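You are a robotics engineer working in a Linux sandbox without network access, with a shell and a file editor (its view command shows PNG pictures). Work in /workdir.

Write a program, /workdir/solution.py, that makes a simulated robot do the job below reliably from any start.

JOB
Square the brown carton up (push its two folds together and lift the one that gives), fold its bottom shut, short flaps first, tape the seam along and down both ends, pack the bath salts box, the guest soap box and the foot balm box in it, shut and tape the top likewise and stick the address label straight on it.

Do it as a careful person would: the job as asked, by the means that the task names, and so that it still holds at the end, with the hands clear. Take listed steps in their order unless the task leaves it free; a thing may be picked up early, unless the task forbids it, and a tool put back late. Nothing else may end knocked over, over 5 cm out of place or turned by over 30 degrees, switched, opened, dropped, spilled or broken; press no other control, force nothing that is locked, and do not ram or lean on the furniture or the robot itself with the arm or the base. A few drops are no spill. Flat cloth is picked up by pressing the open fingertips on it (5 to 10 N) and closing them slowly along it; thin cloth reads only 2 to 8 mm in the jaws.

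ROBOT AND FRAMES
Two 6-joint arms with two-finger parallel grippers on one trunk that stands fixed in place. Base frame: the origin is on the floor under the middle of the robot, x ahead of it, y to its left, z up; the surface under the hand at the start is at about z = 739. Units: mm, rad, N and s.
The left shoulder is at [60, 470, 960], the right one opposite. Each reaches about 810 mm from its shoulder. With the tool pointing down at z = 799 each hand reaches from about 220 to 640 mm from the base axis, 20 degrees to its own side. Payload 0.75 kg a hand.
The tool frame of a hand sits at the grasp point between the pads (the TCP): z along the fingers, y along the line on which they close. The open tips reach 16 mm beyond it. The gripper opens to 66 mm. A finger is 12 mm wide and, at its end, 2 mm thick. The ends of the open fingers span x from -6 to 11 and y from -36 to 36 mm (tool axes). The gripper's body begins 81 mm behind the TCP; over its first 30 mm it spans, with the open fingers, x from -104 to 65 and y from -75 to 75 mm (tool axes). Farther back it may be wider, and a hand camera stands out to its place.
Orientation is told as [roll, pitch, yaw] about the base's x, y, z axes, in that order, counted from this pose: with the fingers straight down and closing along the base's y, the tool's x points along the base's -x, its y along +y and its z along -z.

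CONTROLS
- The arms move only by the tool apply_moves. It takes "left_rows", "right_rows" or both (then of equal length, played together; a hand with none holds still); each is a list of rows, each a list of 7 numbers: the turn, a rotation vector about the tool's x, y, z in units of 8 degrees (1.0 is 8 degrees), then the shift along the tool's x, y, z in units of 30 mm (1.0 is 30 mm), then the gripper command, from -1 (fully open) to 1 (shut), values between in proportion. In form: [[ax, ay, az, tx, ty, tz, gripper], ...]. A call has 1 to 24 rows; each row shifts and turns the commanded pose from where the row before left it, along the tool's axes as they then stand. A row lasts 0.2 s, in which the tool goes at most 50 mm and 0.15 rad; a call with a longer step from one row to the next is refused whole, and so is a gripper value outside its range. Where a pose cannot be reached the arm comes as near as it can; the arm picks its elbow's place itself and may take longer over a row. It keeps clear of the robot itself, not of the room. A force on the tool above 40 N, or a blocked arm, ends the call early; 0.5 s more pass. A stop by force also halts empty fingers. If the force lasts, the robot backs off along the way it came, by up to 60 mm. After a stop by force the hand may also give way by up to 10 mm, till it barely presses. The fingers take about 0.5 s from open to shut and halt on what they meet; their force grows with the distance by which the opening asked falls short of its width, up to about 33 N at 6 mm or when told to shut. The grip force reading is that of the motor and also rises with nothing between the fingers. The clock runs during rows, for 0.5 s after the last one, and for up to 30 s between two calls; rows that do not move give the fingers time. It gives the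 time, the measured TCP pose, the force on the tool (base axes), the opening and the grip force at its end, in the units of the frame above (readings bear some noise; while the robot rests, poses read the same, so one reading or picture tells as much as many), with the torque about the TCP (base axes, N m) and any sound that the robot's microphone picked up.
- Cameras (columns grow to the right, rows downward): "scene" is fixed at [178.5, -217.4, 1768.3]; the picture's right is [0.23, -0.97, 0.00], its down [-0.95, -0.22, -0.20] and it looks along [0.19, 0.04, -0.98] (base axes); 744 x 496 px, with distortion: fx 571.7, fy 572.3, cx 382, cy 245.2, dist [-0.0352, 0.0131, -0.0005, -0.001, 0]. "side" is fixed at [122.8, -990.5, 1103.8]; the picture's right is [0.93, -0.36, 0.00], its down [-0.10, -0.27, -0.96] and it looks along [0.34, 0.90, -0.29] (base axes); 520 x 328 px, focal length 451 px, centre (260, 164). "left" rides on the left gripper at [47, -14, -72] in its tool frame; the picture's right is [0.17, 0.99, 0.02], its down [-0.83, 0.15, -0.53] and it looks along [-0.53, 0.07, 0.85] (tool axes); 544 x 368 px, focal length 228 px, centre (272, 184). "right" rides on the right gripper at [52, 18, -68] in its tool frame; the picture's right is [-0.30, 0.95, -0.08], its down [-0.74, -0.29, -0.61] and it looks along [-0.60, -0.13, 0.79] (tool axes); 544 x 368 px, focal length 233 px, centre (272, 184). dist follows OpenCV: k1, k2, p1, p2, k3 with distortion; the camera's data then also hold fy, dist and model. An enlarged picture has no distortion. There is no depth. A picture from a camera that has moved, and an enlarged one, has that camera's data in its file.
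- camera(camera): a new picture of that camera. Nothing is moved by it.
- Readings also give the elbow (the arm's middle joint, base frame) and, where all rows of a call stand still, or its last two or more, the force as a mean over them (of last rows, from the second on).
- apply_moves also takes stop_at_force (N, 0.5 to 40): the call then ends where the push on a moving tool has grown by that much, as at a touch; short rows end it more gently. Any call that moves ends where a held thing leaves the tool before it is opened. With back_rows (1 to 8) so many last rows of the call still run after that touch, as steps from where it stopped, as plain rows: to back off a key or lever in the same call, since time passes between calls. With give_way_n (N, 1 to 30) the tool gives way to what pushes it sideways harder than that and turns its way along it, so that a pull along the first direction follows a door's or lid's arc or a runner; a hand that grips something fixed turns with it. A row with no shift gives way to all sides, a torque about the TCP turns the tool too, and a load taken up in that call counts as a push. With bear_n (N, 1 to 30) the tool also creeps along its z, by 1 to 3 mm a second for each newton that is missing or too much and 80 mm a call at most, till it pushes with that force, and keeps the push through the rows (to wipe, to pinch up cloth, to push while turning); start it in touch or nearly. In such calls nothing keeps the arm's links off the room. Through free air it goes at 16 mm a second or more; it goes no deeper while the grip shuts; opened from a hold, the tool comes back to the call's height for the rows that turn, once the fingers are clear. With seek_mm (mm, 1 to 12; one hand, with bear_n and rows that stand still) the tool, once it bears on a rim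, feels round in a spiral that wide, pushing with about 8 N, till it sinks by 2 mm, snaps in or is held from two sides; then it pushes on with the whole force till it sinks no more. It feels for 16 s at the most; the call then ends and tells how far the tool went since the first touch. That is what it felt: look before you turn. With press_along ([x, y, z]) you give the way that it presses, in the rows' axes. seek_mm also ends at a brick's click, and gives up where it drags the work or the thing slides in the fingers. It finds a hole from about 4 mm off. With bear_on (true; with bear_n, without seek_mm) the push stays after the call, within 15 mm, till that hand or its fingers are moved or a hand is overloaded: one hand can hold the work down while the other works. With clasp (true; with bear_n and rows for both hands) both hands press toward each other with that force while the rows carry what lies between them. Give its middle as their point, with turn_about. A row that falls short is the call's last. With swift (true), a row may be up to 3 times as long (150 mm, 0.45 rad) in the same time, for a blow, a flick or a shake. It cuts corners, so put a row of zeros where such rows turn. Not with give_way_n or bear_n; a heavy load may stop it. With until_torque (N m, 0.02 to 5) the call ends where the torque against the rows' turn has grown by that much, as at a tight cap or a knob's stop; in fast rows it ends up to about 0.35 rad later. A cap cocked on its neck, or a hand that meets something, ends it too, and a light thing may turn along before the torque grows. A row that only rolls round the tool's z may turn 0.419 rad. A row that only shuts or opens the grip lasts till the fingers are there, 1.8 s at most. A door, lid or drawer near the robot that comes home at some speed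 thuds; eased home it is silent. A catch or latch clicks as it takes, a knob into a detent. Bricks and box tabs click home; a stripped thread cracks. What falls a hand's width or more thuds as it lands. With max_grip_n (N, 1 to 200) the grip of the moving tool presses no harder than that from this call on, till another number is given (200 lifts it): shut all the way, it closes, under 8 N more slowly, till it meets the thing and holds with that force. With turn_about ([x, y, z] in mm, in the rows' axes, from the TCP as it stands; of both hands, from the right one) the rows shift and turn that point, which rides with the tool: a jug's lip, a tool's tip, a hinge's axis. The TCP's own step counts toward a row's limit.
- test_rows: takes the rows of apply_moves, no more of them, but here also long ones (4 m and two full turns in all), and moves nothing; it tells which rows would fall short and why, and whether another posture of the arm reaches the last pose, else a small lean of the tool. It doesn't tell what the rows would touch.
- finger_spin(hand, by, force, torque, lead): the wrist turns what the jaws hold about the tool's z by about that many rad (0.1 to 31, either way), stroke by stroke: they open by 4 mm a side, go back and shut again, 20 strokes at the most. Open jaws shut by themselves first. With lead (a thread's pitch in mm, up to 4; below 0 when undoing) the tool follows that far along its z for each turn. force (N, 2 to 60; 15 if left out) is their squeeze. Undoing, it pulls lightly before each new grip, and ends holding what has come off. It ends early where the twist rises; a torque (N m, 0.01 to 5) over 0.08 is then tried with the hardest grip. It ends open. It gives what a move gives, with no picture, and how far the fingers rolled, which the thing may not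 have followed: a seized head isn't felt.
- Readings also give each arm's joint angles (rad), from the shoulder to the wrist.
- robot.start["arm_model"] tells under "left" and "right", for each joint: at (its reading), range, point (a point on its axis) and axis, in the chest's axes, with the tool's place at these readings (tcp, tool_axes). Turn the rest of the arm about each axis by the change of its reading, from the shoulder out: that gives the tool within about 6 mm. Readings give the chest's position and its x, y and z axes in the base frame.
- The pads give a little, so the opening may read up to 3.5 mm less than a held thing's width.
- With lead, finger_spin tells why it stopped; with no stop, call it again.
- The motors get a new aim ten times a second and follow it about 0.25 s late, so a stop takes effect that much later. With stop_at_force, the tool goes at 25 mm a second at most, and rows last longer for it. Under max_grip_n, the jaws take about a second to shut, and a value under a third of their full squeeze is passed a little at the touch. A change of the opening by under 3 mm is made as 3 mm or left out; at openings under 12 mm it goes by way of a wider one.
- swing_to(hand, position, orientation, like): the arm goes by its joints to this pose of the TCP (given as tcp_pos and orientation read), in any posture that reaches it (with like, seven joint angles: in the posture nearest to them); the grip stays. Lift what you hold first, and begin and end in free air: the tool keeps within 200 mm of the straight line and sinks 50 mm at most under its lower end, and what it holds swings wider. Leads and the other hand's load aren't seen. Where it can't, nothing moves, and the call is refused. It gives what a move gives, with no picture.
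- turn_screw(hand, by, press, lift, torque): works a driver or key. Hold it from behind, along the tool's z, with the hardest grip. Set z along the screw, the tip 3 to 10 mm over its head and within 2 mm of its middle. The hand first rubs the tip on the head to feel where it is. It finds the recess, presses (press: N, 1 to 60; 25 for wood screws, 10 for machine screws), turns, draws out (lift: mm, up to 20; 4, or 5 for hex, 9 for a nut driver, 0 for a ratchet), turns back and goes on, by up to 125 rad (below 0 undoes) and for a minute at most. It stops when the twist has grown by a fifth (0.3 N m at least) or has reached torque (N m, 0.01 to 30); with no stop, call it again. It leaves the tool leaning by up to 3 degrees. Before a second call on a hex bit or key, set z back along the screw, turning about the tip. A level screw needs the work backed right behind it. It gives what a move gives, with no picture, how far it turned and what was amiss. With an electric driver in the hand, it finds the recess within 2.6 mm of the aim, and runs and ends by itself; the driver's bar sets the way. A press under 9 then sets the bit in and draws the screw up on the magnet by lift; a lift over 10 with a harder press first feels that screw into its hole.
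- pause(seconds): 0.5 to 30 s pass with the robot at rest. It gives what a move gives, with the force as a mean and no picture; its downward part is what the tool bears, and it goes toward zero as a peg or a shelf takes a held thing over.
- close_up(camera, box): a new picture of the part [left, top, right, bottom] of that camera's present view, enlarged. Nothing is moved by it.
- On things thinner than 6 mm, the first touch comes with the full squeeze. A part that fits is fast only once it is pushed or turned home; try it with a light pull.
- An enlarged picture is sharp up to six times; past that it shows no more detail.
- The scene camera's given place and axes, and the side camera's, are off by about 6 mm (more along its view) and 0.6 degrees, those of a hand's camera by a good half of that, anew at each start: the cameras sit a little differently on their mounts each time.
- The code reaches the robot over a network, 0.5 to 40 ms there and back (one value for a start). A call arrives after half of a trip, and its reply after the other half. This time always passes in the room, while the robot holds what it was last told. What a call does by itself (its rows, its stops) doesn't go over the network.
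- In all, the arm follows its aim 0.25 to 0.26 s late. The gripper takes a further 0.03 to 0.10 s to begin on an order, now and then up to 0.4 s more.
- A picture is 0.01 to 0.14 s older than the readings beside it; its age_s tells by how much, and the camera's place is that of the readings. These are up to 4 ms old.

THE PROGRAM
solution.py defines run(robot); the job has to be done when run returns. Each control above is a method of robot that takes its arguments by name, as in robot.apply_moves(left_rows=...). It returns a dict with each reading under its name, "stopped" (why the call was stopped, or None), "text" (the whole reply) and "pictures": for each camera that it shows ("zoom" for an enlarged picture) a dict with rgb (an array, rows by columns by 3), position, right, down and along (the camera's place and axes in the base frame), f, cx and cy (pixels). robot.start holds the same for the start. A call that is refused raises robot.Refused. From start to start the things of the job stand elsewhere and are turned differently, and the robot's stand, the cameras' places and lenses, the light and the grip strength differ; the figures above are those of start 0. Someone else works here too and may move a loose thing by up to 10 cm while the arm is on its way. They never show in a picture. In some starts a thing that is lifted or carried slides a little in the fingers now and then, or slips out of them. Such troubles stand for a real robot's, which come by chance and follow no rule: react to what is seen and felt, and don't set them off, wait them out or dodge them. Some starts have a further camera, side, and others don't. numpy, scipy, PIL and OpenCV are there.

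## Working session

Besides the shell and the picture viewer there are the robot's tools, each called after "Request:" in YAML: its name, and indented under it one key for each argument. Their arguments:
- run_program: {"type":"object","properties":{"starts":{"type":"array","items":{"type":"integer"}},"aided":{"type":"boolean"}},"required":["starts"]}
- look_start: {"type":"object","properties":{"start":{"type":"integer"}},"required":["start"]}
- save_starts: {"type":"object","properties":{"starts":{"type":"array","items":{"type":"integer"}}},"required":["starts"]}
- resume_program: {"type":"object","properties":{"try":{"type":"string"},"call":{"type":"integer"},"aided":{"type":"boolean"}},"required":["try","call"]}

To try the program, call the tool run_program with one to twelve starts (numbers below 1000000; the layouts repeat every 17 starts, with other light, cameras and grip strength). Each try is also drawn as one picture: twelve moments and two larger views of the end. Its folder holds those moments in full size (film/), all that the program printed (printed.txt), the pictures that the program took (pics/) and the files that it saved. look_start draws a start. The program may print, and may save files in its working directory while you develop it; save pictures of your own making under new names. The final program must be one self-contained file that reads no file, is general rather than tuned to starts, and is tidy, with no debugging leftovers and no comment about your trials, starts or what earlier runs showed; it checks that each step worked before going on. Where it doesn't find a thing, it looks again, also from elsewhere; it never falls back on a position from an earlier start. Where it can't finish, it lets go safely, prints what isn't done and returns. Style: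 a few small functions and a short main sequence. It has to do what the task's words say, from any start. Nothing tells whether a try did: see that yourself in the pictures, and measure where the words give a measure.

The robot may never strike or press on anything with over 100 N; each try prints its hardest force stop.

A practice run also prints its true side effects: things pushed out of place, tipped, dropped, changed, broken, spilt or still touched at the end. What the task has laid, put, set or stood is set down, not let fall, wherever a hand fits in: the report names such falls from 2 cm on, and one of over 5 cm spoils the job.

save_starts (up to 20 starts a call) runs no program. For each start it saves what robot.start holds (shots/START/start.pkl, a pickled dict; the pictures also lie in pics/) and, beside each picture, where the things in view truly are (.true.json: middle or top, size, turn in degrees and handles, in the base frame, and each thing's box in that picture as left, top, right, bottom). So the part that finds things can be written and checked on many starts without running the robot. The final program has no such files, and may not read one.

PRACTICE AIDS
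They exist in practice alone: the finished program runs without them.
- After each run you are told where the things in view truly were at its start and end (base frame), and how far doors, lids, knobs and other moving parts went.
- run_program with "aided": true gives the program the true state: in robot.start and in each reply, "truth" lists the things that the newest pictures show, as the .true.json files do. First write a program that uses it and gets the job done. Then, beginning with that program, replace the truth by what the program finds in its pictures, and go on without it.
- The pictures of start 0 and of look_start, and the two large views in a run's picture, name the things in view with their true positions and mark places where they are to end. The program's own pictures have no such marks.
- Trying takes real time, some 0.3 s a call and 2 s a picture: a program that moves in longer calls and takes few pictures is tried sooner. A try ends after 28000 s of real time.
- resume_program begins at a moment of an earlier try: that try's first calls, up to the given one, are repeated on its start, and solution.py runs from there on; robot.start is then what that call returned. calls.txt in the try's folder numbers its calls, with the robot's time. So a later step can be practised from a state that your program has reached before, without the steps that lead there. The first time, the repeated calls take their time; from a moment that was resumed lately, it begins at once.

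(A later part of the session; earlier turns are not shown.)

Request:
run_program:
  starts: [51,52,53,54,55,56,57,58,59,60,61,62]

```text
start 51: the program ran to its end; ended at 1524 s after 758 calls; force stops 0; side effects: none; picture: runs/121_start51/film.png
truly, at the start (base frame, mm): brown carton middle [380.0, -240.0, 741.0], turned -55.0 degrees; bath salts box middle [356.0, 133.0, 757.0], turned 112.0 degrees; brown carton inside top [343.0, -265.0, 817.0], turned -55.0 degrees; guest soap box middle [286.0, -2.0, 753.0], turned -20.0 degrees; foot balm box middle [250.0, 121.0, 755.0], turned -87.0 degrees; address label middle [499.0, 56.0, 814.0], turned -52.0 degrees; brown carton back wall middle [465.0, -363.0, 750.0], turned to 178.0 degrees (shut 90.0, open 0.0); brown carton back bottom flap middle [392.0, -414.0, 750.0], turned to 0.0 degrees (shut 90.0, open 0.0); brown carton left wall middle [360.0, -211.0, 747.0], turned to 2.0 degrees (shut 90.0, open 0.0); brown carton front bottom flap middle [307.0, -290.0, 741.0], turned to 0.0 degrees (shut 90.0, open 0.0); brown carton left bottom flap middle [290.0, -259.0, 747.0], turned to 0.0 degrees (shut 90.0, open 0.0); brown carton back top flap middle [538.0, -312.0, 750.0], turned to 0.0 degrees (shut 90.0, open 0.0); brown carton right bottom flap middle [416.0, -440.0, 743.0], turned to -0.0 degrees (shut 90.0, open 0.0); brown carton front top flap middle [453.0, -189.0, 741.0], turned to 0.0 degrees (shut 90.0, open 0.0); brown carton left top flap middle [430.0, -162.0, 747.0], turned to 0.0 degrees (shut 90.0, open 0.0); label feeder middle [519.0, 72.0, 776.0], turned -52.0 degrees
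truly, at the end (base frame, mm): brown carton middle [382.0, -177.0, 791.0], turned -50.0 degrees; bath salts box middle [333.0, -226.0, 793.0], turned -138.0 degrees; brown carton inside top [323.0, -227.0, 747.0], turned -50.0 degrees; guest soap box middle [329.0, -192.0, 759.0], turned 39.0 degrees; foot balm box middle [365.0, -229.0, 761.0], turned 42.0 degrees; address label middle [351.0, -223.0, 844.0], turned -139.0 degrees; red tape gun middle [456.0, -564.0, 768.0], turned 3.0 degrees
truly, parts that move: brown carton back wall turns from 90 (shut) to 0 (open) degrees: 178 at the start, 45 to 178 on the way, 91.7 at the end; brown carton back bottom flap turns from 90 (shut) to 0 (open) degrees: 0 at the start, -3.4 to 90.3 on the way, 90 at the end; brown carton left wall turns from 90 (shut) to 0 (open) degrees: 2 at the start, 2 to 135 on the way, 88.3 at the end; brown carton front bottom flap turns from 90 (shut) to 0 (open) degrees: 0 at the start, -0.1 to 90.3 on the way, 90 at the end; brown carton left bottom flap turns from 90 (shut) to 0 (open) degrees: 0 at the start, -0.3 to 149.1 on the way, 89.7 at the end; brown carton back top flap turns from 90 (shut) to 0 (open) degrees: 0 at the start, -0.7 to 90.3 on the way, 90.3 at the end; brown carton right bottom flap turns from 90 (shut) to 0 (open) degrees: -0 at the start, -0 to 149.6 on the way, 89.7 at the end; brown carton front top flap turns from 90 (shut) to 0 (open) degrees: 0 at the start, -0.4 to 90.3 on the way, 90.3 at the end

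start 52: the program ran to its end; ended at 1387 s after 672 calls; force stops 1, the hardest at 41 N; side effects: none; picture: runs/121_start52/film.png
truly, at the start (base frame, mm): brown carton middle [407.0, -114.0, 734.0], turned -80.0 degrees; bath salts box middle [464.0, 259.0, 751.0], turned -79.0 degrees; brown carton inside top [363.0, -122.0, 811.0], turned -80.0 degrees; guest soap box middle [323.0, 57.0, 746.0], turned 39.0 degrees; foot balm box middle [342.0, 286.0, 749.0], turned -147.0 degrees; address label middle [554.0, 130.0, 807.0], turned -88.0 degrees; brown carton left bottom flap middle [318.0, -94.0, 740.0], turned to 0.0 degrees (shut 90.0, open 0.0); brown carton front bottom flap middle [320.0, -129.0, 734.0], turned to 0.0 degrees (shut 90.0, open 0.0); brown carton left wall middle [401.0, -80.0, 740.0], turned to 2.0 degrees (shut 90.0, open 0.0); brown carton back bottom flap middle [345.0, -277.0, 743.0], turned to 0.0 degrees (shut 90.0, open 0.0); brown carton left top flap middle [485.0, -65.0, 740.0], turned to 0.0 degrees (shut 90.0, open 0.0); brown carton back wall middle [433.0, -262.0, 743.0], turned to 178.0 degrees (shut 90.0, open 0.0); brown carton right bottom flap middle [355.0, -311.0, 737.0], turned to -0.0 degrees (shut 90.0, open 0.0); brown carton front top flap middle [495.0, -99.0, 734.0], turned to 0.0 degrees (shut 90.0, open 0.0); label feeder middle [580.0, 131.0, 770.0], turned -88.0 degrees; brown carton right wall middle [439.0, -297.0, 737.0], turned to 2.0 degrees (shut 90.0, open 0.0)
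truly, at the end (base frame, mm): brown carton middle [488.0, -109.0, 785.0], turned -50.0 degrees; bath salts box middle [439.0, -154.0, 788.0], turned -139.0 degrees; brown carton inside top [430.0, -158.0, 740.0], turned -50.0 degrees; guest soap box middle [439.0, -121.0, 752.0], turned -139.0 degrees; foot balm box middle [465.0, -163.0, 755.0], turned -139.0 degrees; address label middle [451.0, -151.0, 837.0], turned -143.0 degrees; red tape gun middle [473.0, -507.0, 761.0], turned 19.0 degrees
truly, parts that move: brown carton left bottom flap turns from 90 (shut) to 0 (open) degrees: 0 at the start, 0 to 150.8 on the way, 89.7 at the end; brown carton front bottom flap turns from 90 (shut) to 0 (open) degrees: 0 at the start, -0.2 to 90.3 on the way, 90 at the end; brown carton left wall turns from 90 (shut) to 0 (open) degrees: 2 at the start, 2 to 135 on the way, 88.7 at the end; brown carton back bottom flap turns from 90 (shut) to 0 (open) degrees: 0 at the start, -4.8 to 90.3 on the way, 90 at the end; brown carton left top flap turns from 90 (shut) to 0 (open) degrees: 0 at the start, -0.4 to 151.3 on the way, 90.9 at the end; brown carton back wall turns from 90 (shut) to 0 (open) degrees: 178 at the start, 45 to 178 on the way, 91.3 at the end; brown carton right bottom flap turns from 90 (shut) to 0 (open) degrees: -0 at the start, -0.5 to 154.3 on the way, 89.7 at the end; brown carton front top flap turns from 90 (shut) to 0 (open) degrees: 0 at the start, -0.4 to 90.4 on the way, 90.4 at the end

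start 53: the program ran to its end; ended at 1396 s after 726 calls; force stops 2, the hardest at 40 N; side effects: none; picture: runs/121_start53/film.png
truly, at the start (base frame, mm): brown carton middle [388.0, -163.0, 735.0], turned -116.0 degrees; bath salts box middle [393.0, 194.0, 754.0], turned -69.0 degrees; brown carton inside top [348.0, -144.0, 812.0], turned -116.0 degrees; guest soap box middle [313.0, 55.0, 749.0], turned -91.0 degrees; foot balm box middle [472.0, 31.0, 752.0], turned -77.0 degrees; address label middle [580.0, 77.0, 808.0], turned -99.0 degrees; brown carton back top flap middle [404.0, -336.0, 744.0], turned to 0.0 degrees (shut 90.0, open 0.0); brown carton back wall middle [324.0, -298.0, 744.0], turned to 178.0 degrees (shut 90.0, open 0.0); brown carton front top flap middle [468.0, -201.0, 735.0], turned to 0.0 degrees (shut 90.0, open 0.0); brown carton left top flap middle [480.0, -168.0, 741.0], turned to 0.0 degrees (shut 90.0, open 0.0); brown carton left wall middle [403.0, -131.0, 741.0], turned to 2.0 degrees (shut 90.0, open 0.0); brown carton back bottom flap middle [243.0, -260.0, 744.0], turned to 0.0 degrees (shut 90.0, open 0.0); brown carton front bottom flap middle [308.0, -124.0, 735.0], turned to 0.0 degrees (shut 90.0, open 0.0); brown carton left bottom flap middle [327.0, -94.0, 741.0], turned to 0.0 degrees (shut 90.0, open 0.0); red tape gun middle [371.0, -536.0, 762.0], turned 29.0 degrees; label feeder middle [605.0, 73.0, 771.0], turned -99.0 degrees
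truly, at the end (base frame, mm): brown carton middle [469.0, -112.0, 785.0], turned -53.0 degrees; bath salts box middle [378.0, -103.0, 761.0], turned -145.0 degrees; brown carton inside top [408.0, -159.0, 741.0], turned -53.0 degrees; guest soap box middle [442.0, -154.0, 754.0], turned 38.0 degrees; foot balm box middle [450.0, -166.0, 790.0], turned 38.0 degrees; address label middle [580.0, 77.0, 808.0], turned -99.0 degrees; red tape gun middle [328.0, -616.0, 762.0], turned 29.0 degrees
truly, parts that move: brown carton back top flap turns from 90 (shut) to 0 (open) degrees: 0 at the start, -1.1 to 4.5 on the way, -1 at the end; brown carton back wall turns from 90 (shut) to 0 (open) degrees: 178 at the start, 45 to 178 on the way, 91.4 at the end; brown carton front top flap turns from 90 (shut) to 0 (open) degrees: 0 at the start, -8.9 to 4.1 on the way, 0.4 at the end; brown carton left top flap turns from 90 (shut) to 0 (open) degrees: 0 at the start, 0 to 85.1 on the way, 36.8 at the end; brown carton left wall turns from 90 (shut) to 0 (open) degrees: 2 at the start, 2 to 135 on the way, 88.6 at the end; brown carton back bottom flap turns from 90 (shut) to 0 (open) degrees: 0 at the start, -3.5 to 90.3 on the way, 90.1 at the end; brown carton front bottom flap turns from 90 (shut) to 0 (open) degrees: 0 at the start, -0.1 to 90.3 on the way, 90.1 at the end; brown carton left bottom flap turns from 90 (shut) to 0 (open) degrees: 0 at the start, 0 to 148.2 on the way, 89.8 at the end
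Stopped because the bath salts box is not to be seen. Not done: packing the boxes, shutting and taping the top, sticking the label on, putting the tape gun back.

start 54: the program ran to its end; ended at 1290 s after 642 calls; force stops 0; side effects: none; picture: runs/121_start54/film.png
truly, at the start (base frame, mm): brown carton middle [444.0, -147.0, 742.0], turned -68.0 degrees; bath salts box middle [385.0, 63.0, 761.0], turned -149.0 degrees; brown carton inside top [402.0, -164.0, 819.0], turned -68.0 degrees; guest soap box middle [384.0, 227.0, 756.0], turned -3.0 degrees; foot balm box middle [259.0, 169.0, 759.0], turned -47.0 degrees; address label middle [525.0, 125.0, 815.0], turned -76.0 degrees; brown carton left bottom flap middle [352.0, -146.0, 749.0], turned to 0.0 degrees (shut 90.0, open 0.0); brown carton front bottom flap middle [361.0, -180.0, 742.0], turned to 0.0 degrees (shut 90.0, open 0.0); brown carton back bottom flap middle [417.0, -319.0, 751.0], turned to 0.0 degrees (shut 90.0, open 0.0); brown carton left wall middle [431.0, -115.0, 749.0], turned to 2.0 degrees (shut 90.0, open 0.0); label feeder middle [550.0, 131.0, 778.0], turned -76.0 degrees; brown carton back wall middle [499.0, -286.0, 751.0], turned to 178.0 degrees (shut 90.0, open 0.0); brown carton right bottom flap middle [433.0, -351.0, 745.0], turned to -0.0 degrees (shut 90.0, open 0.0); brown carton right wall middle [512.0, -319.0, 745.0], turned to 2.0 degrees (shut 90.0, open 0.0); brown carton left top flap middle [509.0, -83.0, 749.0], turned to 0.0 degrees (shut 90.0, open 0.0); brown carton front top flap middle [526.0, -114.0, 742.0], turned to 0.0 degrees (shut 90.0, open 0.0)
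truly, at the end (base frame, mm): brown carton middle [482.0, -97.0, 793.0], turned -52.0 degrees; bath salts box middle [428.0, -141.0, 803.0], turned 40.0 degrees; brown carton inside top [422.0, -144.0, 748.0], turned -52.0 degrees; guest soap box middle [431.0, -105.0, 762.0], turned -142.0 degrees; foot balm box middle [458.0, -151.0, 765.0], turned -141.0 degrees; address label middle [447.0, -140.0, 845.0], turned -139.0 degrees; red tape gun middle [571.0, -533.0, 769.0], turned -20.0 degrees
truly, parts that move: brown carton left bottom flap turns from 90 (shut) to 0 (open) degrees: 0 at the start, -4.4 to 152.7 on the way, 89.7 at the end; brown carton front bottom flap turns from 90 (shut) to 0 (open) degrees: 0 at the start, -0.5 to 90.4 on the way, 90 at the end; brown carton back bottom flap turns from 90 (shut) to 0 (open) degrees: 0 at the start, -4.4 to 90.4 on the way, 90 at the end; brown carton left wall turns from 90 (shut) to 0 (open) degrees: 2 at the start, 2 to 135 on the way, 88.6 at the end; brown carton back wall turns from 90 (shut) to 0 (open) degrees: 178 at the start, 45 to 178 on the way, 91.4 at the end; brown carton right bottom flap turns from 90 (shut) to 0 (open) degrees: -0 at the start, -0.9 to 152.7 on the way, 89.7 at the end; brown carton right wall turns from 90 (shut) to 0 (open) degrees: 2 at the start, 2 to 135 on the way, 88.6 at the end; brown carton left top flap turns from 90 (shut) to 0 (open) degrees: 0 at the start, -0.5 to 152.2 on the way, 91.2 at the end

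start 55: the program ran to its end; ended at 1312 s after 630 calls; force stops 0; side effects: none; picture: runs/121_start55/film.png
truly, at the start (base frame, mm): brown carton middle [484.0, -166.0, 743.0], turned -125.0 degrees; bath salts box middle [356.0, 174.0, 763.0], turned -98.0 degrees; brown carton inside top [448.0, -141.0, 820.0], turned -125.0 degrees; guest soap box middle [463.0, 300.0, 758.0], turned 178.0 degrees; foot balm box middle [367.0, 39.0, 761.0], turned -101.0 degrees; address label middle [503.0, 50.0, 817.0], turned -100.0 degrees; brown carton back bottom flap middle [325.0, -238.0, 752.0], turned to 0.0 degrees (shut 90.0, open 0.0); brown carton front bottom flap middle [412.0, -115.0, 743.0], turned to 0.0 degrees (shut 90.0, open 0.0); brown carton left bottom flap middle [435.0, -89.0, 750.0], turned to 0.0 degrees (shut 90.0, open 0.0); brown carton back wall middle [398.0, -289.0, 752.0], turned to 178.0 degrees (shut 90.0, open 0.0); brown carton left wall middle [505.0, -138.0, 750.0], turned to 2.0 degrees (shut 90.0, open 0.0); brown carton right bottom flap middle [308.0, -269.0, 746.0], turned to -0.0 degrees (shut 90.0, open 0.0); brown carton back top flap middle [470.0, -340.0, 752.0], turned to 0.0 degrees (shut 90.0, open 0.0); brown carton front top flap middle [557.0, -218.0, 743.0], turned to 0.0 degrees (shut 90.0, open 0.0); brown carton left top flap middle [574.0, -187.0, 750.0], turned to 0.0 degrees (shut 90.0, open 0.0); label feeder middle [529.0, 46.0, 779.0], turned -100.0 degrees
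truly, at the end (base frame, mm): brown carton middle [483.0, -107.0, 794.0], turned -49.0 degrees; bath salts box middle [435.0, -155.0, 805.0], turned -137.0 degrees; brown carton inside top [426.0, -158.0, 749.0], turned -49.0 degrees; guest soap box middle [433.0, -121.0, 764.0], turned 43.0 degrees; foot balm box middle [469.0, -163.0, 767.0], turned -137.0 degrees; address label middle [447.0, -146.0, 847.0], turned -143.0 degrees; red tape gun middle [436.0, -536.0, 770.0], turned -44.0 degrees
truly, parts that move: brown carton back bottom flap turns from 90 (shut) to 0 (open) degrees: 0 at the start, -3.1 to 90.3 on the way, 90 at the end; brown carton front bottom flap turns from 90 (shut) to 0 (open) degrees: 0 at the start, -0.3 to 90.3 on the way, 90 at the end; brown carton left bottom flap turns from 90 (shut) to 0 (open) degrees: 0 at the start, 0 to 149.5 on the way, 89.7 at the end; brown carton back wall turns from 90 (shut) to 0 (open) degrees: 178 at the start, 45 to 178 on the way, 91.9 at the end; brown carton left wall turns from 90 (shut) to 0 (open) degrees: 2 at the start, 2 to 135 on the way, 88.1 at the end; brown carton right bottom flap turns from 90 (shut) to 0 (open) degrees: -0 at the start, -0.8 to 148.2 on the way, 89.7 at the end; brown carton back top flap turns from 90 (shut) to 0 (open) degrees: 0 at the start, -0.4 to 90.3 on the way, 90.2 at the end; brown carton front top flap turns from 90 (shut) to 0 (open) degrees: 0 at the start, -0.7 to 90.3 on the way, 90.3 at the end

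start 56: the program ran to its end; ended at 557 s after 292 calls; force stops 0; side effects: none; picture: runs/121_start56/film.png
truly, at the start (base frame, mm): brown carton middle [502.0, -165.0, 736.0], turned -89.0 degrees; bath salts box middle [459.0, 61.0, 754.0], turned 167.0 degrees; brown carton inside top [457.0, -166.0, 812.0], turned -89.0 degrees; guest soap box middle [629.0, 200.0, 749.0], turned -11.0 degrees; foot balm box middle [427.0, 206.0, 752.0], turned 76.0 degrees; address label middle [619.0, 83.0, 809.0], turned -106.0 degrees; brown carton left bottom flap middle [416.0, -132.0, 742.0], turned to 0.0 degrees (shut 90.0, open 0.0); brown carton front bottom flap middle [413.0, -167.0, 736.0], turned to 0.0 degrees (shut 90.0, open 0.0); brown carton back bottom flap middle [417.0, -317.0, 745.0], turned to 0.0 degrees (shut 90.0, open 0.0); brown carton left wall middle [501.0, -130.0, 742.0], turned to 2.0 degrees (shut 90.0, open 0.0); brown carton right bottom flap middle [421.0, -352.0, 738.0], turned to -0.0 degrees (shut 90.0, open 0.0); brown carton back wall middle [505.0, -315.0, 745.0], turned to 178.0 degrees (shut 90.0, open 0.0); brown carton left top flap middle [586.0, -128.0, 742.0], turned to 0.0 degrees (shut 90.0, open 0.0); brown carton right wall middle [506.0, -350.0, 738.0], turned to 2.0 degrees (shut 90.0, open 0.0); brown carton front top flap middle [591.0, -163.0, 736.0], turned to 0.0 degrees (shut 90.0, open 0.0); brown carton back top flap middle [594.0, -313.0, 745.0], turned to 0.0 degrees (shut 90.0, open 0.0)
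truly, at the end (base frame, mm): brown carton middle [347.0, -222.0, 860.0], turned -51.0 degrees; bath salts box middle [459.0, 61.0, 754.0], turned 167.0 degrees; brown carton inside top [407.0, -174.0, 905.0], turned -51.0 degrees; guest soap box middle [629.0, 200.0, 749.0], turned -11.0 degrees; foot balm box middle [427.0, 206.0, 752.0], turned 76.0 degrees; address label middle [619.0, 83.0, 809.0], turned -106.0 degrees; red tape gun middle [543.0, -584.0, 761.0], turned 161.0 degrees
truly, parts that move: brown carton left bottom flap turns from 90 (shut) to 0 (open) degrees: 0 at the start, -1.3 to 153.9 on the way, 91.9 at the end; brown carton front bottom flap turns from 90 (shut) to 0 (open) degrees: 0 at the start, -0.1 to 90.4 on the way, 53.3 at the end; brown carton back bottom flap turns from 90 (shut) to 0 (open) degrees: 0 at the start, -4.4 to 90.3 on the way, 53.3 at the end; brown carton left wall turns from 90 (shut) to 0 (open) degrees: 2 at the start, 2 to 135 on the way, 87.4 at the end; brown carton right bottom flap turns from 90 (shut) to 0 (open) degrees: -0 at the start, -0 to 151.2 on the way, 88.8 at the end; brown carton back wall turns from 90 (shut) to 0 (open) degrees: 178 at the start, 45 to 178 on the way, 92.6 at the end; brown carton left top flap turns from 90 (shut) to 0 (open) degrees: 0 at the start, -0.2 to 0 on the way, -0.2 at the end; brown carton right wall turns from 90 (shut) to 0 (open) degrees: 2 at the start, 2 to 135 on the way, 87.4 at the end
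Stopped because the tape gun is not to be seen. Not done: shutting and taping the bottom, turning the carton over, packing the boxes, shutting and taping the top, sticking the label on, putting the tape gun back.

start 57: the program ran to its end; ended at 1536 s after 727 calls; force stops 0; side effects: none; picture: runs/121_start57/film.png
truly, at the start (base frame, mm): brown carton middle [452.0, -114.0, 748.0], turned -101.0 degrees; bath salts box middle [458.0, 103.0, 766.0], turned 2.0 degrees; brown carton inside top [408.0, -105.0, 825.0], turned -101.0 degrees; guest soap box middle [444.0, 352.0, 761.0], turned 78.0 degrees; foot balm box middle [525.0, 187.0, 764.0], turned 13.0 degrees; address label middle [653.0, 134.0, 822.0], turned -60.0 degrees; brown carton left bottom flap middle [376.0, -62.0, 755.0], turned to 0.0 degrees (shut 90.0, open 0.0); brown carton front bottom flap middle [365.0, -96.0, 748.0], turned to 0.0 degrees (shut 90.0, open 0.0); brown carton back bottom flap middle [335.0, -243.0, 757.0], turned to 0.0 degrees (shut 90.0, open 0.0); brown carton left wall middle [459.0, -79.0, 755.0], turned to 2.0 degrees (shut 90.0, open 0.0); brown carton back wall middle [422.0, -261.0, 757.0], turned to 178.0 degrees (shut 90.0, open 0.0); brown carton left top flap middle [542.0, -96.0, 755.0], turned to 0.0 degrees (shut 90.0, open 0.0); brown carton front top flap middle [539.0, -131.0, 748.0], turned to 0.0 degrees (shut 90.0, open 0.0); label feeder middle [676.0, 147.0, 784.0], turned -60.0 degrees; brown carton back top flap middle [509.0, -278.0, 757.0], turned to 0.0 degrees (shut 90.0, open 0.0)
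truly, at the end (base frame, mm): brown carton middle [471.0, -118.0, 799.0], turned -55.0 degrees; bath salts box middle [415.0, -161.0, 803.0], turned -144.0 degrees; brown carton inside top [409.0, -163.0, 754.0], turned -55.0 degrees; guest soap box middle [415.0, -128.0, 767.0], turned -144.0 degrees; foot balm box middle [444.0, -171.0, 770.0], turned 37.0 degrees; address label middle [427.0, -151.0, 851.0], turned -143.0 degrees; red tape gun middle [518.0, -489.0, 775.0], turned -12.0 degrees
truly, parts that move: brown carton left bottom flap turns from 90 (shut) to 0 (open) degrees: 0 at the start, 0 to 147.1 on the way, 89.7 at the end; brown carton front bottom flap turns from 90 (shut) to 0 (open) degrees: 0 at the start, -0.2 to 90.3 on the way, 90 at the end; brown carton back bottom flap turns from 90 (shut) to 0 (open) degrees: 0 at the start, -2.9 to 90.3 on the way, 90 at the end; brown carton left wall turns from 90 (shut) to 0 (open) degrees: 2 at the start, 2 to 135 on the way, 89.2 at the end; brown carton back wall turns from 90 (shut) to 0 (open) degrees: 178 at the start, 45 to 178 on the way, 90.8 at the end; brown carton left top flap turns from 90 (shut) to 0 (open) degrees: 0 at the start, 0 to 148.1 on the way, 90 at the end; brown carton front top flap turns from 90 (shut) to 0 (open) degrees: 0 at the start, -0.2 to 90.3 on the way, 90.3 at the end; brown carton back top flap turns from 90 (shut) to 0 (open) degrees: 0 at the start, -0.4 to 90.3 on the way, 90.2 at the end

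start 58: the simulator could not run this start; take another

start 59: the program ran to its end; ended at 1379 s after 702 calls; force stops 0; side effects: none; picture: runs/121_start59/film.png
truly, at the start (base frame, mm): brown carton middle [495.0, -66.0, 741.0], turned -76.0 degrees; bath salts box middle [458.0, 141.0, 758.0], turned -160.0 degrees; brown carton inside top [451.0, -77.0, 818.0], turned -76.0 degrees; guest soap box middle [328.0, 153.0, 754.0], turned -63.0 degrees; foot balm box middle [361.0, 325.0, 756.0], turned 5.0 degrees; address label middle [503.0, 329.0, 814.0], turned -91.0 degrees; brown carton left bottom flap middle [404.0, -53.0, 747.0], turned to 0.0 degrees (shut 90.0, open 0.0); brown carton front bottom flap middle [408.0, -88.0, 741.0], turned to 0.0 degrees (shut 90.0, open 0.0); brown carton left wall middle [486.0, -32.0, 747.0], turned to 2.0 degrees (shut 90.0, open 0.0); brown carton back bottom flap middle [445.0, -233.0, 750.0], turned to 0.0 degrees (shut 90.0, open 0.0); brown carton right bottom flap middle [457.0, -266.0, 744.0], turned to -0.0 degrees (shut 90.0, open 0.0); brown carton back wall middle [531.0, -212.0, 750.0], turned to 178.0 degrees (shut 90.0, open 0.0); brown carton left top flap middle [569.0, -11.0, 747.0], turned to 0.0 degrees (shut 90.0, open 0.0); brown carton front top flap middle [581.0, -45.0, 741.0], turned to 0.0 degrees (shut 90.0, open 0.0); brown carton back top flap middle [617.0, -190.0, 750.0], turned to 0.0 degrees (shut 90.0, open 0.0); label feeder middle [529.0, 328.0, 777.0], turned -91.0 degrees
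truly, at the end (base frame, mm): brown carton middle [477.0, -101.0, 792.0], turned -51.0 degrees; bath salts box middle [424.0, -148.0, 796.0], turned -138.0 degrees; brown carton inside top [418.0, -150.0, 747.0], turned -51.0 degrees; guest soap box middle [424.0, -112.0, 760.0], turned -139.0 degrees; foot balm box middle [457.0, -152.0, 762.0], turned 42.0 degrees; address label middle [436.0, -139.0, 844.0], turned -147.0 degrees
truly, parts that move: brown carton left bottom flap turns from 90 (shut) to 0 (open) degrees: 0 at the start, -0.1 to 150.7 on the way, 89.7 at the end; brown carton front bottom flap turns from 90 (shut) to 0 (open) degrees: 0 at the start, -0.1 to 90.3 on the way, 90 at the end; brown carton left wall turns from 90 (shut) to 0 (open) degrees: 2 at the start, 2 to 135 on the way, 88.3 at the end; brown carton back bottom flap turns from 90 (shut) to 0 (open) degrees: 0 at the start, -3.3 to 90.3 on the way, 90 at the end; brown carton right bottom flap turns from 90 (shut) to 0 (open) degrees: -0 at the start, -0.3 to 149.2 on the way, 89.7 at the end; brown carton back wall turns from 90 (shut) to 0 (open) degrees: 178 at the start, 45 to 178 on the way, 91.7 at the end; brown carton left top flap turns from 90 (shut) to 0 (open) degrees: 0 at the start, 0 to 152 on the way, 90.6 at the end; brown carton front top flap turns from 90 (shut) to 0 (open) degrees: 0 at the start, -0.1 to 90.4 on the way, 90.3 at the end

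start 60: the program ran to its end; ended at 1390 s after 713 calls; force stops 0; side effects: none; picture: runs/121_start60/film.png
truly, at the start (base frame, mm): brown carton middle [496.0, -114.0, 742.0], turned -115.0 degrees; bath salts box middle [481.0, 155.0, 759.0], turned 175.0 degrees; brown carton inside top [455.0, -96.0, 819.0], turned -115.0 degrees; guest soap box middle [498.0, 246.0, 754.0], turned 164.0 degrees; foot balm box middle [373.0, 59.0, 757.0], turned 59.0 degrees; address label middle [652.0, 77.0, 815.0], turned -110.0 degrees; brown carton left bottom flap middle [433.0, -47.0, 748.0], turned to 0.0 degrees (shut 90.0, open 0.0); brown carton back bottom flap middle [352.0, -214.0, 751.0], turned to 0.0 degrees (shut 90.0, open 0.0); label feeder middle [677.0, 68.0, 778.0], turned -110.0 degrees; brown carton front bottom flap middle [415.0, -77.0, 742.0], turned to 0.0 degrees (shut 90.0, open 0.0); brown carton right bottom flap middle [341.0, -247.0, 744.0], turned to -0.0 degrees (shut 90.0, open 0.0); brown carton left wall middle [510.0, -82.0, 748.0], turned to 2.0 degrees (shut 90.0, open 0.0); brown carton back wall middle [433.0, -251.0, 751.0], turned to 178.0 degrees (shut 90.0, open 0.0); brown carton left top flap middle [587.0, -118.0, 748.0], turned to 0.0 degrees (shut 90.0, open 0.0); brown carton back top flap middle [514.0, -287.0, 751.0], turned to 0.0 degrees (shut 90.0, open 0.0)
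truly, at the end (base frame, mm): brown carton middle [464.0, -101.0, 792.0], turned -53.0 degrees; bath salts box middle [410.0, -147.0, 796.0], turned 39.0 degrees; brown carton inside top [403.0, -148.0, 748.0], turned -53.0 degrees; guest soap box middle [409.0, -109.0, 760.0], turned 38.0 degrees; foot balm box middle [441.0, -155.0, 763.0], turned 38.0 degrees; address label middle [429.0, -140.0, 845.0], turned -142.0 degrees; red tape gun middle [403.0, -448.0, 769.0], turned -48.0 degrees
truly, parts that move: brown carton left bottom flap turns from 90 (shut) to 0 (open) degrees: 0 at the start, -0.9 to 150.5 on the way, 89.7 at the end; brown carton back bottom flap turns from 90 (shut) to 0 (open) degrees: 0 at the start, -3.7 to 90.3 on the way, 90 at the end; brown carton front bottom flap turns from 90 (shut) to 0 (open) degrees: 0 at the start, -1.3 to 90.3 on the way, 90 at the end; brown carton right bottom flap turns from 90 (shut) to 0 (open) degrees: -0 at the start, -0 to 151.3 on the way, 89.7 at the end; brown carton left wall turns from 90 (shut) to 0 (open) degrees: 2 at the start, 2 to 135 on the way, 88.4 at the end; brown carton back wall turns from 90 (shut) to 0 (open) degrees: 178 at the start, 45 to 178 on the way, 91.6 at the end; brown carton left top flap turns from 90 (shut) to 0 (open) degrees: 0 at the start, -0.4 to 149.5 on the way, 90 at the end; brown carton back top flap turns from 90 (shut) to 0 (open) degrees: 0 at the start, -0.1 to 90.3 on the way, 90.2 at the end

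start 61: the program ran to its end; ended at 1301 s after 627 calls; force stops 0; side effects: none; picture: runs/121_start61/film.png
truly, at the start (base frame, mm): brown carton middle [427.0, -240.0, 732.0], turned -96.0 degrees; bath salts box middle [400.0, -50.0, 750.0], turned -159.0 degrees; brown carton inside top [382.0, -235.0, 809.0], turned -96.0 degrees; guest soap box middle [377.0, 179.0, 745.0], turned -82.0 degrees; foot balm box middle [347.0, 63.0, 748.0], turned 11.0 degrees; address label middle [553.0, -10.0, 806.0], turned -91.0 degrees; brown carton back wall middle [410.0, -389.0, 741.0], turned to 178.0 degrees (shut 90.0, open 0.0); brown carton back bottom flap middle [322.0, -379.0, 741.0], turned to 0.0 degrees (shut 90.0, open 0.0); brown carton left wall middle [430.0, -205.0, 739.0], turned to 2.0 degrees (shut 90.0, open 0.0); brown carton front bottom flap middle [338.0, -230.0, 732.0], turned to 0.0 degrees (shut 90.0, open 0.0); brown carton back top flap middle [498.0, -399.0, 741.0], turned to 0.0 degrees (shut 90.0, open 0.0); brown carton right bottom flap middle [322.0, -415.0, 735.0], turned to -0.0 degrees (shut 90.0, open 0.0); brown carton left bottom flap middle [346.0, -196.0, 739.0], turned to 0.0 degrees (shut 90.0, open 0.0); brown carton front top flap middle [515.0, -250.0, 732.0], turned to 0.0 degrees (shut 90.0, open 0.0); brown carton left top flap middle [515.0, -215.0, 739.0], turned to 0.0 degrees (shut 90.0, open 0.0); red tape gun middle [428.0, -641.0, 759.0], turned -37.0 degrees
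truly, at the end (base frame, mm): brown carton middle [483.0, -97.0, 783.0], turned -50.0 degrees; bath salts box middle [429.0, -144.0, 788.0], turned -139.0 degrees; brown carton inside top [424.0, -146.0, 738.0], turned -50.0 degrees; guest soap box middle [429.0, -112.0, 751.0], turned -140.0 degrees; foot balm box middle [460.0, -150.0, 754.0], turned -139.0 degrees; address label middle [453.0, -142.0, 835.0], turned -138.0 degrees; red tape gun middle [424.0, -635.0, 759.0], turned -38.0 degrees
truly, parts that move: brown carton back wall turns from 90 (shut) to 0 (open) degrees: 178 at the start, 45 to 178 on the way, 91.2 at the end; brown carton back bottom flap turns from 90 (shut) to 0 (open) degrees: 0 at the start, -4.3 to 90.3 on the way, 90 at the end; brown carton left wall turns from 90 (shut) to 0 (open) degrees: 2 at the start, 2 to 135 on the way, 88.8 at the end; brown carton front bottom flap turns from 90 (shut) to 0 (open) degrees: 0 at the start, -1.3 to 90.3 on the way, 90 at the end; brown carton back top flap turns from 90 (shut) to 0 (open) degrees: 0 at the start, 0 to 90.4 on the way, 90.3 at the end; brown carton right bottom flap turns from 90 (shut) to 0 (open) degrees: -0 at the start, -0 to 149.7 on the way, 89.7 at the end; brown carton left bottom flap turns from 90 (shut) to 0 (open) degrees: 0 at the start, -5.9 to 149.4 on the way, 89.7 at the end; brown carton front top flap turns from 90 (shut) to 0 (open) degrees: 0 at the start, -0.4 to 90.4 on the way, 90.4 at the end

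start 62: the program ran to its end; ended at 1358 s after 643 calls; force stops 0; side effects: none; picture: runs/121_start62/film.png
truly, at the start (base frame, mm): brown carton middle [336.0, -249.0, 732.0], turned -101.0 degrees; bath salts box middle [402.0, -29.0, 750.0], turned 160.0 degrees; brown carton inside top [293.0, -241.0, 809.0], turned -101.0 degrees; guest soap box middle [421.0, 235.0, 745.0], turned -19.0 degrees; foot balm box middle [350.0, 124.0, 748.0], turned -23.0 degrees; address label middle [570.0, -74.0, 806.0], turned -67.0 degrees; brown carton back wall middle [307.0, -396.0, 741.0], turned to 178.0 degrees (shut 90.0, open 0.0); brown carton left wall middle [343.0, -215.0, 739.0], turned to 2.0 degrees (shut 90.0, open 0.0); brown carton back top flap middle [394.0, -414.0, 741.0], turned to 0.0 degrees (shut 90.0, open 0.0); brown carton front top flap middle [424.0, -267.0, 732.0], turned to 0.0 degrees (shut 90.0, open 0.0); brown carton back bottom flap middle [220.0, -379.0, 741.0], turned to 0.0 degrees (shut 90.0, open 0.0); brown carton right wall middle [300.0, -431.0, 735.0], turned to 2.0 degrees (shut 90.0, open 0.0); brown carton front bottom flap middle [249.0, -232.0, 732.0], turned to 0.0 degrees (shut 90.0, open 0.0); brown carton left top flap middle [427.0, -232.0, 739.0], turned to 0.0 degrees (shut 90.0, open 0.0); brown carton left bottom flap middle [260.0, -198.0, 739.0], turned to 0.0 degrees (shut 90.0, open 0.0); brown carton right top flap middle [383.0, -448.0, 735.0], turned to -0.0 degrees (shut 90.0, open 0.0)
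truly, at the end (base frame, mm): brown carton middle [420.0, -209.0, 783.0], turned -80.0 degrees; bath salts box middle [354.0, -225.0, 789.0], turned -168.0 degrees; brown carton inside top [345.0, -223.0, 738.0], turned -80.0 degrees; guest soap box middle [364.0, -193.0, 751.0], turned -168.0 degrees; foot balm box middle [377.0, -246.0, 754.0], turned -168.0 degrees; address label middle [570.0, -74.0, 806.0], turned -67.0 degrees; red tape gun middle [349.0, -631.0, 759.0], turned 3.0 degrees
truly, parts that move: brown carton back wall turns from 90 (shut) to 0 (open) degrees: 178 at the start, 45 to 178 on the way, 91.8 at the end; brown carton left wall turns from 90 (shut) to 0 (open) degrees: 2 at the start, 2 to 135 on the way, 88.2 at the end; brown carton back top flap turns from 90 (shut) to 0 (open) degrees: 0 at the start, -0.8 to 90.4 on the way, 90.3 at the end; brown carton front top flap turns from 90 (shut) to 0 (open) degrees: 0 at the start, 0 to 90.4 on the way, 90.3 at the end; brown carton back bottom flap turns from 90 (shut) to 0 (open) degrees: 0 at the start, -3.3 to 90.3 on the way, 90 at the end; brown carton right wall turns from 90 (shut) to 0 (open) degrees: 2 at the start, 2 to 135 on the way, 88.2 at the end; brown carton front bottom flap turns from 90 (shut) to 0 (open) degrees: 0 at the start, -0.2 to 90.4 on the way, 90 at the end; brown carton left top flap turns from 90 (shut) to 0 (open) degrees: 0 at the start, -0.3 to 150.9 on the way, 90.6 at the end
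Stopped because there is no room to handle the label. Not done: sticking the label on, putting the tape gun back.
```

```bash
cd /workdir; for d in runs/121_*; do echo $d $(cat $d/printed.txt | head -c 300); done; ls runs/121_start51 runs/121_start51/pics | head -30; head -5 runs/121_start51/calls.txt | cut -c1-200
```

```text
runs/121_start51
runs/121_start52
runs/121_start53 Stopped because the bath salts box is not to be seen. Not done: packing the boxes, shutting and taping the top, sticking the label on, putting the tape gun back.
runs/121_start54
runs/121_start55
runs/121_start56 Stopped because the tape gun is not to be seen. Not done: shutting and taping the bottom, turning the carton over, packing the boxes, shutting and taping the top, sticking the label on, putting the tape gun back.
runs/121_start57
runs/121_start58
runs/121_start59
runs/121_start60
runs/121_start61
runs/121_start62 Stopped because there is no room to handle the label. Not done: sticking the label on, putting the tape gun back.
runs/121_start51:
calls.txt
film
film.png
pics
printed.txt
solution.py

runs/121_start51/pics:
000_left.json
000_left.png
000_right.json
000_right.png
000_scene.json
000_scene.png
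000_side.json
000_side.png
005_scene.json
005_scene.png
006_zoom.json
006_zoom.png
007_zoom.json
007_zoom.png
010_left.json
010_left.png
012_left.json
012_left.png
015_left.json
015_left.png
017_left.json
1 4.3 s apply_moves
2 5.0 s swing_to
3 5.8 s swing_to
4 5.8 s camera
5 5.8 s close_up
```

```bash
cd /workdir; ls runs | grep '^121'; for s in 53 56 62 51; do echo "== $s"; cat runs/121_start$s/printed.txt | tail -20; wc -l runs/121_start$s/calls.txt; ls runs/121_start$s/pics | wc -l; done; wc -l src/*.py
```

```text
121_start51
121_start52
121_start53
121_start54
121_start55
121_start56
121_start57
121_start58
121_start59
121_start60
121_start61
121_start62
== 53
Stopped because the bath salts box is not to be seen. Not done: packing the boxes, shutting and taping the top, sticking the label on, putting the tape gun back.
726 runs/121_start53/calls.txt
246
== 56
Stopped because the tape gun is not to be seen. Not done: shutting and taping the bottom, turning the carton over, packing the boxes, shutting and taping the top, sticking the label on, putting the tape gun back.
292 runs/121_start56/calls.txt
102
== 62
Stopped because there is no room to handle the label. Not done: sticking the label on, putting the tape gun back.
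643 runs/121_start62/calls.txt
222
== 51
758 runs/121_start51/calls.txt
246
   191 src/a1_geom.py
    49 src/a2_solids.py
   215 src/b_arms.py
   183 src/c1_sight.py
    39 src/c2_carton.py
   177 src/c3_find.py
    67 src/d_calibrate.py
   137 src/e_cell.py
    93 src/f_boxes.py
   291 src/g_square.py
   233 src/h_flaps.py
   276 src/i_tape.py
   111 src/j_flip.py
    92 src/k_pack.py
   102 src/l_label.py
    31 src/m_main.py
  2287 total
```

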